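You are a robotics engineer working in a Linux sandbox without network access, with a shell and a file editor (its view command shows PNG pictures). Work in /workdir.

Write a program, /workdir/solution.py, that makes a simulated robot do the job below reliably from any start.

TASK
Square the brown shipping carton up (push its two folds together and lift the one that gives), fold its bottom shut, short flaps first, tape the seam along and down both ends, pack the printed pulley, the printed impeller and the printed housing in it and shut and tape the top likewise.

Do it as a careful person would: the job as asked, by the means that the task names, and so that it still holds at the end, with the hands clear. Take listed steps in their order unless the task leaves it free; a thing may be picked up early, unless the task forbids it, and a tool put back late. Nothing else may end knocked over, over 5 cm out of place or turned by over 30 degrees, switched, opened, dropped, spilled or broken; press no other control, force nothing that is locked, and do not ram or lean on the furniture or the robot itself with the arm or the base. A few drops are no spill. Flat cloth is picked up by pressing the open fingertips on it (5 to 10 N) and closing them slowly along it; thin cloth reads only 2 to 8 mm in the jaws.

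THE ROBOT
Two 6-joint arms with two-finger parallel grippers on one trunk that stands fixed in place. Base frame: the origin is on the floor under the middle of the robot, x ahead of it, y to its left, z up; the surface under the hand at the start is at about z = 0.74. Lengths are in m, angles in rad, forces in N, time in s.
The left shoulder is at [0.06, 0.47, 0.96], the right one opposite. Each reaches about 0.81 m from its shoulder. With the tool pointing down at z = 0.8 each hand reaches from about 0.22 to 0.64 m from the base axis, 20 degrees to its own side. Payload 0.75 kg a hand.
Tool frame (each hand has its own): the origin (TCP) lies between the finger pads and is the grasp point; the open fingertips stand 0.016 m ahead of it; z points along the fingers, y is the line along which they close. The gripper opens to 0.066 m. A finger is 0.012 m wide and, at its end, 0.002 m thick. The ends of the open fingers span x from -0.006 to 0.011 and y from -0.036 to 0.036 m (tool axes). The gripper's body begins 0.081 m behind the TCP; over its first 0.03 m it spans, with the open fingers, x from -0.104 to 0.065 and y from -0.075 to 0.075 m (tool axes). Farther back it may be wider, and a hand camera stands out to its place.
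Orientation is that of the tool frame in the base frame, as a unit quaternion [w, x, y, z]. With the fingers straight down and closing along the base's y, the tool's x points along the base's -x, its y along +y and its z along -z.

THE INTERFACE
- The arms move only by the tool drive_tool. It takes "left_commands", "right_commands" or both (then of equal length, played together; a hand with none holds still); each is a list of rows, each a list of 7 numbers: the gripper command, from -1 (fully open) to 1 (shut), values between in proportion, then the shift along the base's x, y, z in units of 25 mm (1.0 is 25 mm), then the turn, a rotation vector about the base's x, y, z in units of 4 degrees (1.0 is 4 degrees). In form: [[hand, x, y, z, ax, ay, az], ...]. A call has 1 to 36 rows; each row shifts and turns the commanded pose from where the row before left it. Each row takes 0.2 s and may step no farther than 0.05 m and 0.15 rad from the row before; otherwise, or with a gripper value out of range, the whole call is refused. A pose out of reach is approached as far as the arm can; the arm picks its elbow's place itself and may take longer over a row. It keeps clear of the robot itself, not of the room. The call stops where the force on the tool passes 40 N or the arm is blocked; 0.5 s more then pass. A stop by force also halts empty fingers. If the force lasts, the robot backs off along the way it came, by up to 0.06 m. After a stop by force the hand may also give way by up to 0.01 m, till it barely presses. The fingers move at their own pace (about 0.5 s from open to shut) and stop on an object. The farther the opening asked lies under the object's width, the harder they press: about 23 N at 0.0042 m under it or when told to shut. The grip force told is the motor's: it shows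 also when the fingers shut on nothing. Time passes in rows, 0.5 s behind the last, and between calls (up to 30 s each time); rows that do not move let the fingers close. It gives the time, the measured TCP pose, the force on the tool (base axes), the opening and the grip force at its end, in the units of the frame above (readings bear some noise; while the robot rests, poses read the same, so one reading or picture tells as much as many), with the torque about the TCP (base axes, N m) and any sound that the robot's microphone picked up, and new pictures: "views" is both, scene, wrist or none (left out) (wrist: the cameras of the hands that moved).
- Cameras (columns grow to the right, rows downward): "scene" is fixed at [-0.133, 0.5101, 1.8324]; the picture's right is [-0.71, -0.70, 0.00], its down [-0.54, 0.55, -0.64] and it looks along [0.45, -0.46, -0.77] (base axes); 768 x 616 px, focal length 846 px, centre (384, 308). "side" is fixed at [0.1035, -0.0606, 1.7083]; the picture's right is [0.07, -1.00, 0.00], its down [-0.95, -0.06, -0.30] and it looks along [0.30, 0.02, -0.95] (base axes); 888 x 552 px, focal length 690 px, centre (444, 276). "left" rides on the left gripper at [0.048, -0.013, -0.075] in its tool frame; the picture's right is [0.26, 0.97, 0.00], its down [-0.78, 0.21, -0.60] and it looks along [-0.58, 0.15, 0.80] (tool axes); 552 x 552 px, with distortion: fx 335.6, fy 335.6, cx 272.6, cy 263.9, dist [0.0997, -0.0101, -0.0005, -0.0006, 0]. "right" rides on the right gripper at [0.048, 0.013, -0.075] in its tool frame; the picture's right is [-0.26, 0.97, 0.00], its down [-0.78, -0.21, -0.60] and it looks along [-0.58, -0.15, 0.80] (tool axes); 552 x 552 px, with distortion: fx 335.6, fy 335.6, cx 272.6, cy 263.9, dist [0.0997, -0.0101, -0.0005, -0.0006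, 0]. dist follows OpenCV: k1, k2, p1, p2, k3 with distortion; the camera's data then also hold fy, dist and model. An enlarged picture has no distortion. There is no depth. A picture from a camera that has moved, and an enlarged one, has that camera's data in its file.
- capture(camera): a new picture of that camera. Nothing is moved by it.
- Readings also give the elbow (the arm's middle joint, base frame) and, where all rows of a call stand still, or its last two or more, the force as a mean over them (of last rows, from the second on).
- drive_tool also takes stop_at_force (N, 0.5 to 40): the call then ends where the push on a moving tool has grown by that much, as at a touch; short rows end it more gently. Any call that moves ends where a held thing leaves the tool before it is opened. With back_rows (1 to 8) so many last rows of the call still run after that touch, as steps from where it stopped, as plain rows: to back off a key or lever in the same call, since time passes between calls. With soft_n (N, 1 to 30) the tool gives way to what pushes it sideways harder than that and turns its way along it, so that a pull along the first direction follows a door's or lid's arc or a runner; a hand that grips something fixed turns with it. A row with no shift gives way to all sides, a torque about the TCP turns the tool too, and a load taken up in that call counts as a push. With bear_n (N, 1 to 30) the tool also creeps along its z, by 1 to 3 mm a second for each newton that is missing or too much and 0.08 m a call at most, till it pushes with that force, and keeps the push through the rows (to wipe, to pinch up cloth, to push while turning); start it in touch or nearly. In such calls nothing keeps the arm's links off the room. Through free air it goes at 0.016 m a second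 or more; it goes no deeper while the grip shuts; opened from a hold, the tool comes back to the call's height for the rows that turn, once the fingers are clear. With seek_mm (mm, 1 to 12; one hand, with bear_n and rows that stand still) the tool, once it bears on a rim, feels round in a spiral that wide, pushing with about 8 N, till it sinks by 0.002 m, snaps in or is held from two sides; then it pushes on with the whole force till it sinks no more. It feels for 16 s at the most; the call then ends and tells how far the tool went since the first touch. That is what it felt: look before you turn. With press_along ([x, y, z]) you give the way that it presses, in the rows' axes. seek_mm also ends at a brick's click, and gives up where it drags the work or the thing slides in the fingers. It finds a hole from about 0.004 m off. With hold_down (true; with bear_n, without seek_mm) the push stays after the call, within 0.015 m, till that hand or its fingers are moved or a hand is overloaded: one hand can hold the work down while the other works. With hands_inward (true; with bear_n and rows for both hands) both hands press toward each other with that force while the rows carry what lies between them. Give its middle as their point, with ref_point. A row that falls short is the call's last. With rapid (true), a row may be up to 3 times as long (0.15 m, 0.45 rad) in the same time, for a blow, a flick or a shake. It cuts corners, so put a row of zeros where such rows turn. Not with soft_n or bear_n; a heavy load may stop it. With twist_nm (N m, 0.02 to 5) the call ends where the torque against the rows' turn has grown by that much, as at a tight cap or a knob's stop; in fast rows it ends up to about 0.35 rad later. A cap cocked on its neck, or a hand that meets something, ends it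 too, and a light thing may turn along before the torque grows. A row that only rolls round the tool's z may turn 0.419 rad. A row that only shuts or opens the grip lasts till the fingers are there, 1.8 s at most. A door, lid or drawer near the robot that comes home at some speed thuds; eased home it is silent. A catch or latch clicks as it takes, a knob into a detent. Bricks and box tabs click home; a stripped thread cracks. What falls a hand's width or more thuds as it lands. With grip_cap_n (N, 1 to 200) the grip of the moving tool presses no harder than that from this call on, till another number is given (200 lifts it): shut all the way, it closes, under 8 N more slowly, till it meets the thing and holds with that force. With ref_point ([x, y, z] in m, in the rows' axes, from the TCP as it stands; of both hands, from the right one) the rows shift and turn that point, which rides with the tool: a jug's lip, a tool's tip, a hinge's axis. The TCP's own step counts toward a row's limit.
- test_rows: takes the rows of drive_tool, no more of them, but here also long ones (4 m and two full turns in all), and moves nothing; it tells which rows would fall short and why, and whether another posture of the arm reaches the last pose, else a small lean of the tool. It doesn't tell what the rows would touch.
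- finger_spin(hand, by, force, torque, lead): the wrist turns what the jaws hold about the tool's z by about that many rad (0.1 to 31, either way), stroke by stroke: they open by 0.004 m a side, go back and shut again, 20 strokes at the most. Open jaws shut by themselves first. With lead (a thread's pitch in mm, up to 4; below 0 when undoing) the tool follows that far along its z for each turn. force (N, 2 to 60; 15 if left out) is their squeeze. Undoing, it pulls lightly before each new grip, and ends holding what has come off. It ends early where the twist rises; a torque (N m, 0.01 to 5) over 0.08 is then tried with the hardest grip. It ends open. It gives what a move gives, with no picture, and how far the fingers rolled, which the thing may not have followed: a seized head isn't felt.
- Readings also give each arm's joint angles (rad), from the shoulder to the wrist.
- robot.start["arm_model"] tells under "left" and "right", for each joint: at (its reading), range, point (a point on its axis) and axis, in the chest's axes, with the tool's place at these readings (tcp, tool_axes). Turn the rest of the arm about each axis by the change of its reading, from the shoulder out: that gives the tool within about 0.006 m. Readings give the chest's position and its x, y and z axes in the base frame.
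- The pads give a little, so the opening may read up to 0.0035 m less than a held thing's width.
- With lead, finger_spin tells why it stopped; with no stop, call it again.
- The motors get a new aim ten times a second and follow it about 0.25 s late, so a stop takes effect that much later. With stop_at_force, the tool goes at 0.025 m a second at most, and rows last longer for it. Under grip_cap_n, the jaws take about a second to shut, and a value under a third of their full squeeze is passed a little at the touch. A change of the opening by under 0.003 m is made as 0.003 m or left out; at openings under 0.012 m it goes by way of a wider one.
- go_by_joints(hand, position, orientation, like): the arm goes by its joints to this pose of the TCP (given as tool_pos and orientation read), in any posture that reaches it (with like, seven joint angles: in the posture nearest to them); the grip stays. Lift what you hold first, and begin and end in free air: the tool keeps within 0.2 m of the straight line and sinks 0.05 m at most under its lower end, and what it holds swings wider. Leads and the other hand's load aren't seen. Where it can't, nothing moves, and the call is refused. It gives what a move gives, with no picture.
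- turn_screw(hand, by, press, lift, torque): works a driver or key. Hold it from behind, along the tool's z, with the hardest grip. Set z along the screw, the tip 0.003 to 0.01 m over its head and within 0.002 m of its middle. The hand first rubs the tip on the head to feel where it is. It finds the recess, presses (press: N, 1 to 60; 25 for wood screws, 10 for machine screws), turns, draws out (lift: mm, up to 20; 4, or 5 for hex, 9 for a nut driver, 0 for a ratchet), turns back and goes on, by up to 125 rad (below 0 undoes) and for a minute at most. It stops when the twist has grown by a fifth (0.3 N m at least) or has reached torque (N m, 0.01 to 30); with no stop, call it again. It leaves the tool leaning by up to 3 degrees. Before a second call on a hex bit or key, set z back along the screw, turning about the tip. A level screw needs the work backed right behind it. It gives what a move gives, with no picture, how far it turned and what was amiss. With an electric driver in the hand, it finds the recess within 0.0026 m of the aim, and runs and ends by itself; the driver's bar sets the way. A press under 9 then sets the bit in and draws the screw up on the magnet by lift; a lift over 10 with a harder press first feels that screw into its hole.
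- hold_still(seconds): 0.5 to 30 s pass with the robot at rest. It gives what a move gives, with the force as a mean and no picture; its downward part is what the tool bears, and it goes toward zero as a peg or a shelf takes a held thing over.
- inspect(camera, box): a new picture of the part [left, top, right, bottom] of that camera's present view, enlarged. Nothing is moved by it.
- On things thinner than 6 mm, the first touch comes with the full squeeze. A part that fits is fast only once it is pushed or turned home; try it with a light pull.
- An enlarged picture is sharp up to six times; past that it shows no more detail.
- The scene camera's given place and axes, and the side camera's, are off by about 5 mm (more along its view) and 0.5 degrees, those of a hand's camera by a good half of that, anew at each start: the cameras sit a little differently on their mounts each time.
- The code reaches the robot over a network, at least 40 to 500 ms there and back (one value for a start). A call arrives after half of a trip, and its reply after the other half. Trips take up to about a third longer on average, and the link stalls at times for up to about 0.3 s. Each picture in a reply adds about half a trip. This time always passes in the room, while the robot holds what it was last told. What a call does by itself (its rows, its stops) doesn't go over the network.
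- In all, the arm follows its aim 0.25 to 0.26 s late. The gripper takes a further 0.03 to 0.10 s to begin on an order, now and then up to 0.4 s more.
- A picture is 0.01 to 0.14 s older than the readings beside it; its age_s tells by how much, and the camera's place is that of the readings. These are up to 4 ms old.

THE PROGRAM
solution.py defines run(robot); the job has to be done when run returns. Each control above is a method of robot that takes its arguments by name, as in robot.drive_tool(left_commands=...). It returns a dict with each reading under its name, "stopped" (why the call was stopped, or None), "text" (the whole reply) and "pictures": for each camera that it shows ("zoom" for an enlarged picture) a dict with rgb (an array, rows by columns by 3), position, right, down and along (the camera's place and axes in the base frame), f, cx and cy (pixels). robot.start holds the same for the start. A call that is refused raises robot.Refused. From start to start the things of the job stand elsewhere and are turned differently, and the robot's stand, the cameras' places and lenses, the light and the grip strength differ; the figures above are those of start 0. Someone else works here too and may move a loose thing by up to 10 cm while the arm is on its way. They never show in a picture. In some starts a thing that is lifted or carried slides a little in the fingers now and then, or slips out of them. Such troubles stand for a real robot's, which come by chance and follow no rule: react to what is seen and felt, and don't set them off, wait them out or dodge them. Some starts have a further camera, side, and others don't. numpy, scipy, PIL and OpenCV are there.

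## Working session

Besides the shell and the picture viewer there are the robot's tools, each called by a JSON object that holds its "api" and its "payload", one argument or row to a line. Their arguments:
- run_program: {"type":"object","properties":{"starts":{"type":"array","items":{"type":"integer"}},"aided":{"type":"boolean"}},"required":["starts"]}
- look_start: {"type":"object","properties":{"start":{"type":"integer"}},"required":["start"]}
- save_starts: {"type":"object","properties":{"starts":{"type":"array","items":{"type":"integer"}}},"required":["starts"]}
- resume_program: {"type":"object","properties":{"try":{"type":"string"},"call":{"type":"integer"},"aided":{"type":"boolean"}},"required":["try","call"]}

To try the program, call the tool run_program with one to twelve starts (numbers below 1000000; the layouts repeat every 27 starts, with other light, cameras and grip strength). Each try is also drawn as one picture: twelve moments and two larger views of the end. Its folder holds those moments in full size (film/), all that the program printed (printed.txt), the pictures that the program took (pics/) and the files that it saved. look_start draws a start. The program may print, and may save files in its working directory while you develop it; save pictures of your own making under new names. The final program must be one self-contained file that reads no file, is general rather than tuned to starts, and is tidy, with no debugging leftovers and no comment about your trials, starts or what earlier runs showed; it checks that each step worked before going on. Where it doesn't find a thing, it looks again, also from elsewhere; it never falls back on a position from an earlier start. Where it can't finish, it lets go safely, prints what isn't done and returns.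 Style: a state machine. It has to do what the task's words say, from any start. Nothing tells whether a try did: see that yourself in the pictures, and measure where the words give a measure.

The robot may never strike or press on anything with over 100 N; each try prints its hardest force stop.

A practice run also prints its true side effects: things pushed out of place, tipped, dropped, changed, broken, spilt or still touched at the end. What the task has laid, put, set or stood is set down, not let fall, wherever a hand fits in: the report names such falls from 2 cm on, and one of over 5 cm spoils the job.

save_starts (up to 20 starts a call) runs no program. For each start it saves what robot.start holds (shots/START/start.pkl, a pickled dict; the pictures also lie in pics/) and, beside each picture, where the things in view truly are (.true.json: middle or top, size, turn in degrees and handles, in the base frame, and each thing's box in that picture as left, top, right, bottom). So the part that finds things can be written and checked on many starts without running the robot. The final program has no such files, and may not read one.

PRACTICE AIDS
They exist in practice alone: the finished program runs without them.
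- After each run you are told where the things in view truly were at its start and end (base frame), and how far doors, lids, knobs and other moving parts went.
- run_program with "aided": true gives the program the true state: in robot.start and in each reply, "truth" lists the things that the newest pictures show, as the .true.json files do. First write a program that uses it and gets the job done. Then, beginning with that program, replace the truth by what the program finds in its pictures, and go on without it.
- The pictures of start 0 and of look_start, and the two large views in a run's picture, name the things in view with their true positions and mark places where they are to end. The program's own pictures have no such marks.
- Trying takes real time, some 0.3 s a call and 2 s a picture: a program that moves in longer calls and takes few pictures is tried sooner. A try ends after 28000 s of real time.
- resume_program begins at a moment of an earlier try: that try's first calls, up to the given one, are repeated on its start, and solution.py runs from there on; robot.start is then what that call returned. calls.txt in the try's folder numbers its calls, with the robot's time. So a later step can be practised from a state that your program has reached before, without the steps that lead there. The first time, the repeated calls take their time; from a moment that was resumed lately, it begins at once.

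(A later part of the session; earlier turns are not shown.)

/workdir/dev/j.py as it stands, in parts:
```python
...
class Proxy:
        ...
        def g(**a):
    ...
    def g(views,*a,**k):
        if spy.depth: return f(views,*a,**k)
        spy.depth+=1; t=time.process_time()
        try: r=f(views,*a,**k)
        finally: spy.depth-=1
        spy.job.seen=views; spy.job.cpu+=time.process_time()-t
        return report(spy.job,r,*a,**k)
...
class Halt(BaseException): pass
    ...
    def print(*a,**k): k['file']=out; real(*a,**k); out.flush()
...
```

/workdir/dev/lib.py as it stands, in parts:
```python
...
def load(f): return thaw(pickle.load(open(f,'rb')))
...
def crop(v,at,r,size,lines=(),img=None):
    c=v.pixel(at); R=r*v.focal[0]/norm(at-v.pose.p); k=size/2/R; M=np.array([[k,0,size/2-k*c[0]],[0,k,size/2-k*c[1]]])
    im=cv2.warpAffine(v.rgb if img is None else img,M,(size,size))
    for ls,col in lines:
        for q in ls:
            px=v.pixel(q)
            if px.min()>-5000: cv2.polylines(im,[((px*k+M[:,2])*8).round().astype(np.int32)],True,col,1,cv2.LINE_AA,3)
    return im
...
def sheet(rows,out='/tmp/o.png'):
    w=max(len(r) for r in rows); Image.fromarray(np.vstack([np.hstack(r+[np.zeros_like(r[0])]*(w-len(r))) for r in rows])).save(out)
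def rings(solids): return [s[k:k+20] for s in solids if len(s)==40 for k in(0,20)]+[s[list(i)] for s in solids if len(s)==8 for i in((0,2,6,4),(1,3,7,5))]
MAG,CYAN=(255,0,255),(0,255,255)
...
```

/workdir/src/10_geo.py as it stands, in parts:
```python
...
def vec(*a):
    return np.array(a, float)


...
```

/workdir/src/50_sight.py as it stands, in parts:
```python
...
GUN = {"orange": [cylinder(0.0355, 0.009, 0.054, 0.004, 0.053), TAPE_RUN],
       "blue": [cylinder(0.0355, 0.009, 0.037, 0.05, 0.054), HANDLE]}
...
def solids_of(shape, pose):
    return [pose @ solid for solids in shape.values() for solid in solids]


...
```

View /tmp/o.png

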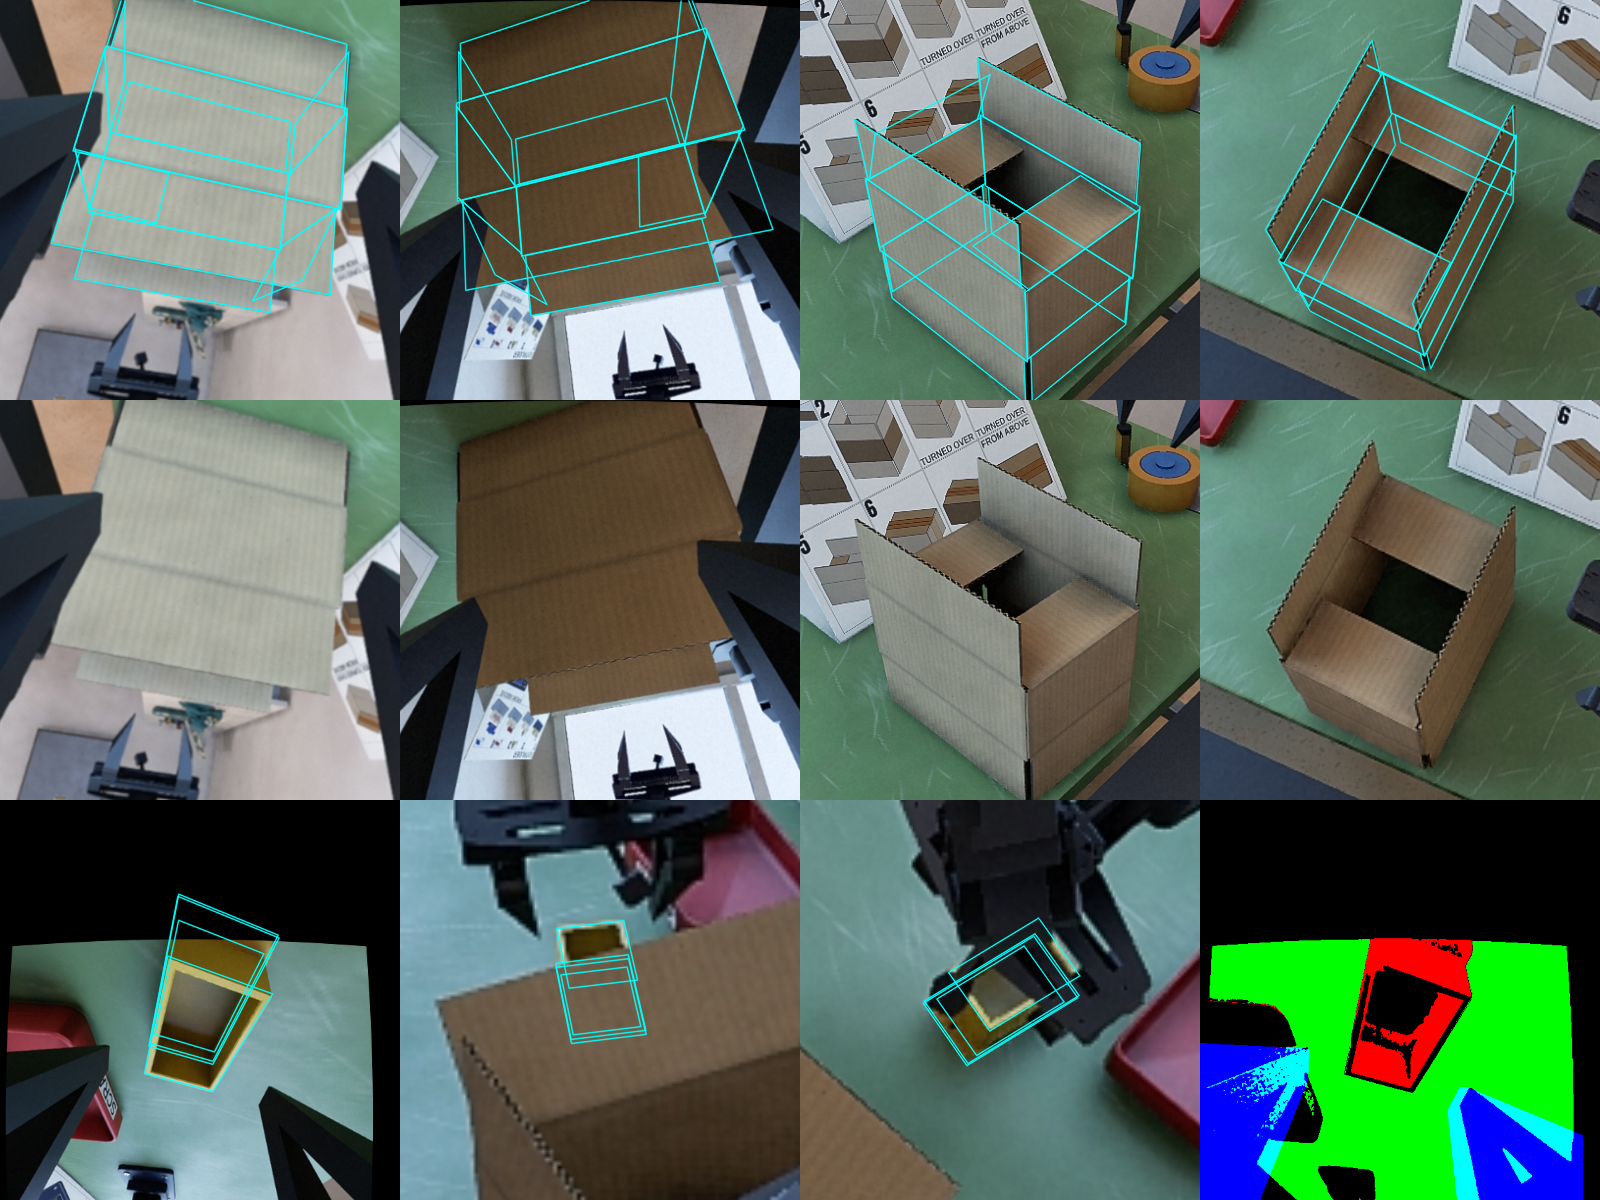

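```bash
cd /workdir && export OMP_NUM_THREADS=1 && grep -h "gun #" runs/071_start21[025]/log.txt | tr -s ' ' | cut -c1-70 | tr '\n' ';'; echo; sed -n '/near_wall #560/,/fold_long #674/p' runs/071_start210/log.txt | cut -c1-110; ls runs/071_start21[25]/gun*; cat > /tmp/t2.py <<'EOF'
exec(open('/workdir/dev/lib.py').read())
rows=[]
for r in('212','215'):
    f=sorted(glob.glob('/workdir/runs/071_start%s/gun_6*.pkl'%r))[-1 if r=='212' else 0]; D=load(f); g=D['result']; print(f,g and g.p)
    c=g.p if g else vec(.45,-.5,.74)
    rows.append([crop(v,c,.22,520,[(rings(solids_of(GUN,g)),CYAN)] if g else []) for v in D['views'][:3]])
sheet(rows)
EOF
python /tmp/t2.py
```

```text
 gun #31 (array([ 499., -353.]), 8.1) | true None;>take_gun #215 t=350; gun #219 (array([ 498., -353.]), 8.1) | true None;>return_gun #297 t=463; gun #307 (array([ 513., -358.]), 0.0) | true None;>take_gun #503 t=823; gun #507 (array([ 513., -359.]), 0.0) | true None;>return_gun #636 t=1000; gun #646 (array([ 531., -361.]), -1.1) | true None;>return_gun #646 t=1020; gun #650 (array([ 531., -362.]), -1.1) | true None; gun #669 (array([ 509., -359.]), 0.0) | true None;>take_gun #696 t=1096; gun #700 (array([ 509., -360.]), 0.0) | true None;>return_gun #778 t=1211; gun #788 (array([ 509., -358.]), 0.0) | true None; gun #31 (array([ 437., -531.]), 10.4) | true None;>take_gun #231 t=337; gun #235 (array([ 437., -531.]), 10.4) | true None;>return_gun #314 t=444; gun #324 (array([ 456., -531.]), 8.1) | true None;>take_gun #515 t=767; gun #519 (array([ 455., -531.]), 9.3) | true None;>return_gun #596 t=876; gun #31 (array([ 475., -521.]), 19.6) | true None;>take_gun #213 t=308; gun #217 (array([ 474., -522.]), 18.4) | true None;>return_gun #293 t=410; gun #303 (array([ 484., -525.]), 18.4) | true None;>take_gun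 #497 t=726; gun #501 (array([ 484., -526.]), 17.3) | true None;>return_gun #570 t=816; gun #580 (array([ 487., -524.]), 18.4) | true None;>take_gun #594 t=856; gun #598 (array([ 489., -524.]), 18.4) | true None;>return_gun #660 t=933;>take_gun #683 t=961; gun #687 None | true None; gun #691 None | true None; gun #695 None | true None; gun #705 (array([ 664., -410.]), -75.0) | true None;>take_gun #729 t=1008; gun #733 None | true None; gun #737 None | true None; gun #741 None | true None; gun #751 (array([ 664., -410.]), -75.0) | true None;
>tape_near_wall #560 t=905
       tape_near_wall .r . . .
       tape_near_wall . . . .r .
       tape_near_wall .r . .r .
       tape_near_wall .r . . . .
       tape_near_wall . . . .
       tape_near_wall . . . . .
       tape_near_wall . . . .
       tape_near_wall . . . . . .
       tape_near_wall . . . .
       tape_near_wall . . . . . .S
tape_near_wall: the tape does not take on the end wall
>return_gun #636 t=1000
    gun #646 (array([ 531., -361.]), -1.1) | true None
>return_gun #646 t=1020
    gun #650 (array([ 531., -362.]), -1.1) | true None
    gun #669 (array([ 509., -359.]), 0.0) | true None
    find #674 TOP(392,-42) y-179 sq88 f[74, 90, 58, 90] | true None d0 
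>fold_long #674 t=1060
runs/071_start212/gun_031.pkl
runs/071_start212/gun_235.pkl
runs/071_start212/gun_324.pkl
runs/071_start212/gun_519.pkl
runs/071_start215/gun_031.pkl
runs/071_start215/gun_217.pkl
runs/071_start215/gun_303.pkl
runs/071_start215/gun_501.pkl
runs/071_start215/gun_580.pkl
runs/071_start215/gun_598.pkl
runs/071_start215/gun_687.pkl
runs/071_start215/gun_691.pkl
runs/071_start215/gun_695.pkl
runs/071_start215/gun_705.pkl
runs/071_start215/gun_733.pkl
runs/071_start215/gun_737.pkl
runs/071_start215/gun_741.pkl
runs/071_start215/gun_751.pklTraceback (most recent call last):
  File "/tmp/t2.py", line 4, in <module>
    f=sorted(glob.glob('/workdir/runs/071_start%s/gun_6*.pkl'%r))[-1 if r=='212' else 0]; D=load(f); g=D['result']; print(f,g and g.p)
      ~~~~~~~~~~~~~~~~~~~~~~~~~~~~~~~~~~~~~~~~~~~~~~~~~~~~~~~~~~~^^^^^^^^^^^^^^^^^^^^^^^
IndexError: list index out of range
```

View /tmp/o.png

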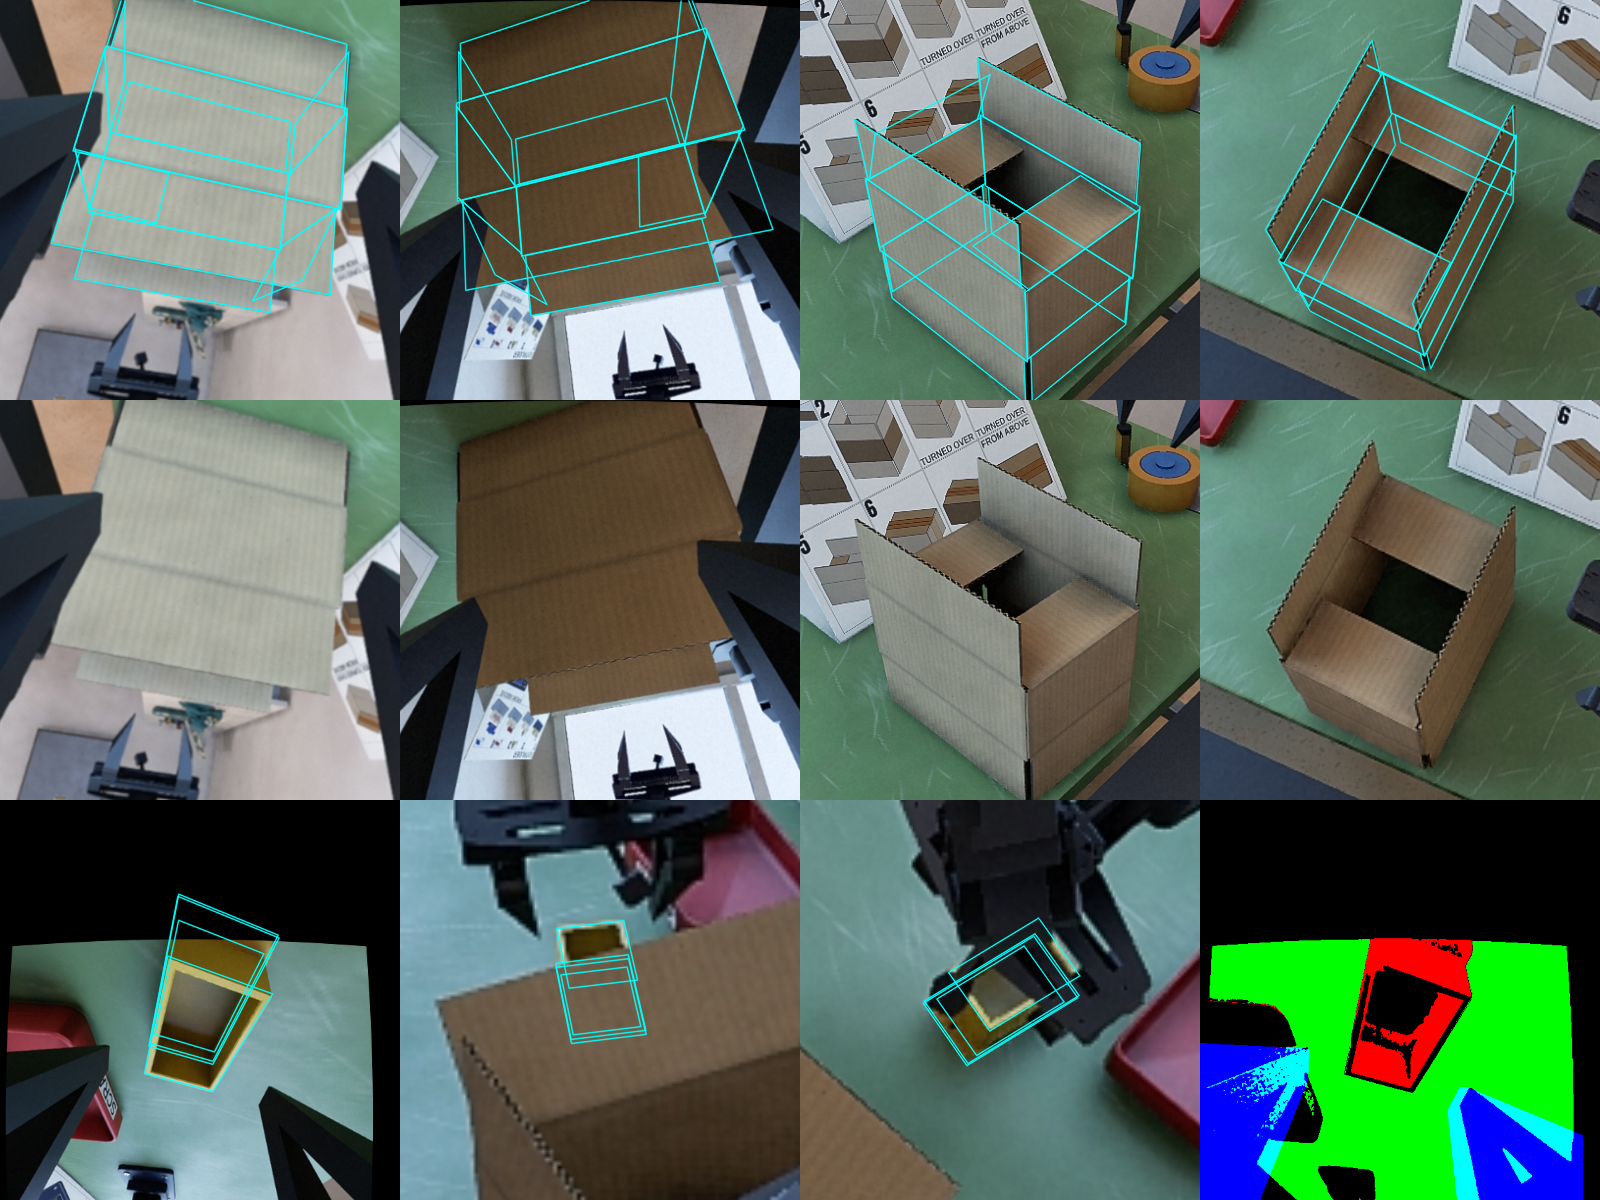

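```bash
cd /workdir && export OMP_NUM_THREADS=1 && cat > /tmp/t2.py <<'EOF'
exec(open('/workdir/dev/lib.py').read())
D=load('/workdir/runs/071_start212/cfind_613.pkl'); r1=[crop(v,vec(.535,-.582,.76),.25,480) for v in D['views'] if v.name in('scene','side')]
D=load('/workdir/runs/071_start215/gun_705.pkl'); g=D['result']; V=D['views']; print([v.name for v in V])
r2=[crop(v,g.p,.25,480,[(rings(solids_of(GUN,g)),CYAN)]) for v in V[1:]]
sheet([r1+r2[:1],r2[1:2]+r2[-2:]])
EOF
python /tmp/t2.py; ls runs/071_start215/film
```

```text
['right', 'right', 'right', 'right', 'scene', 'side']
00_0s.png
01_93s.png
02_256s.png
03_420s.png
04_550s.png
05_662s.png
06_738s.png
07_842s.png
08_956s.png
09_980s.png
10_1017s.png
11_1041s.png
```

View /tmp/o.png

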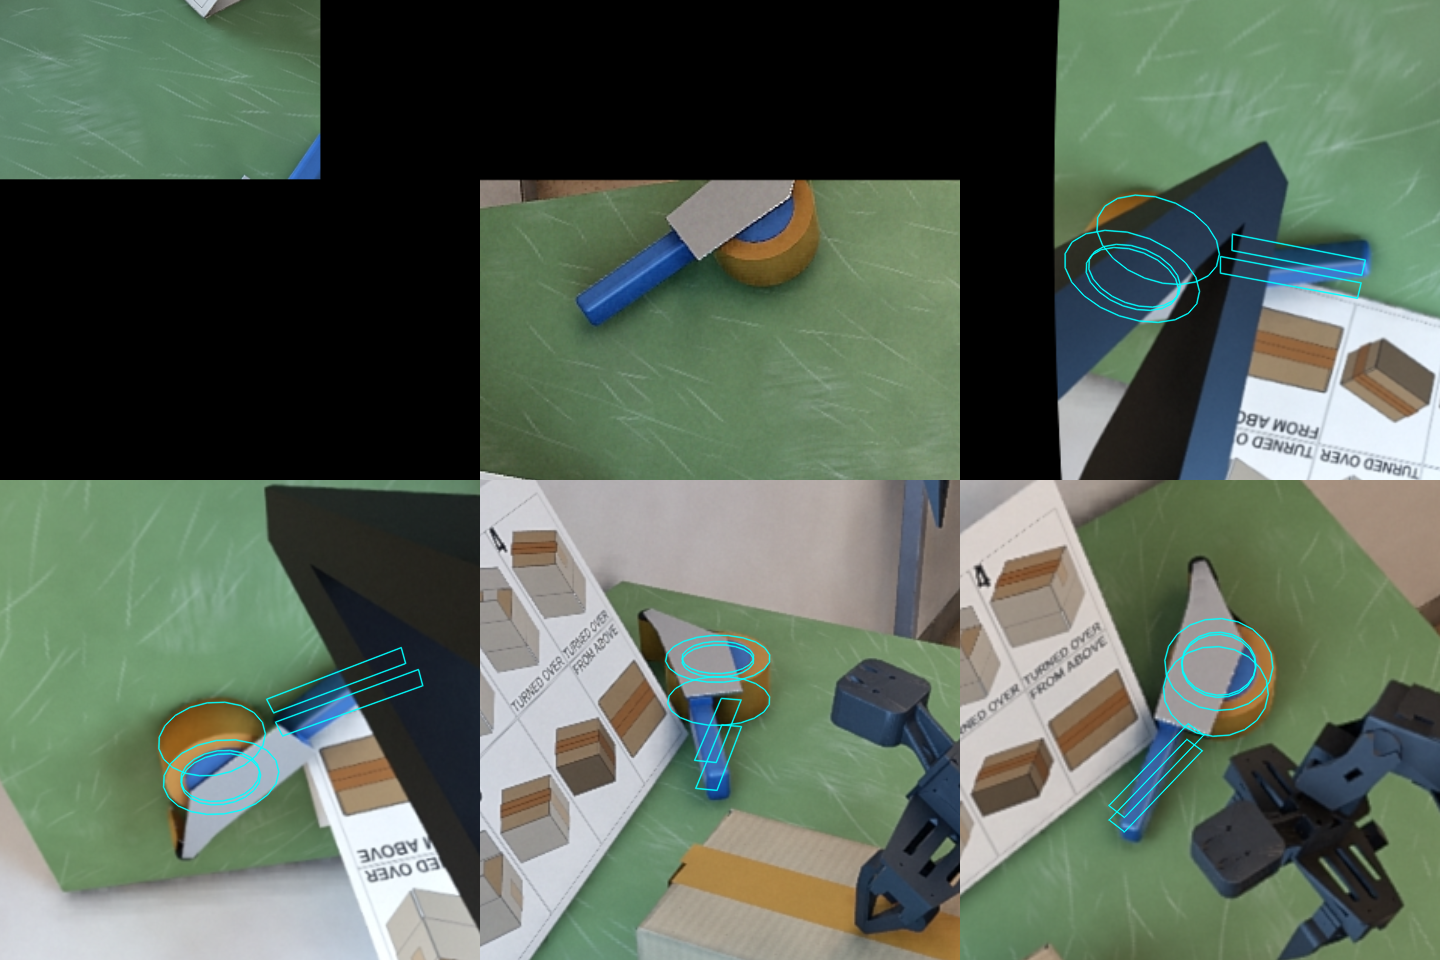

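```bash
cd /workdir; wc -l src/*.py; ls runs | tail -15
```

```text
   188 src/10_geo.py
   251 src/20_arms.py
   248 src/30_cams.py
   102 src/40_carton.py
   262 src/50_sight.py
    71 src/60_ground.py
   921 src/70_job.py
  2043 total
069_start167
069_start170
069_start172
070_start200
070_start201
070_start203
070_start205
070_start207
070_start208
071_start209
071_start210
071_start212
071_start214
071_start215
071_start216
```

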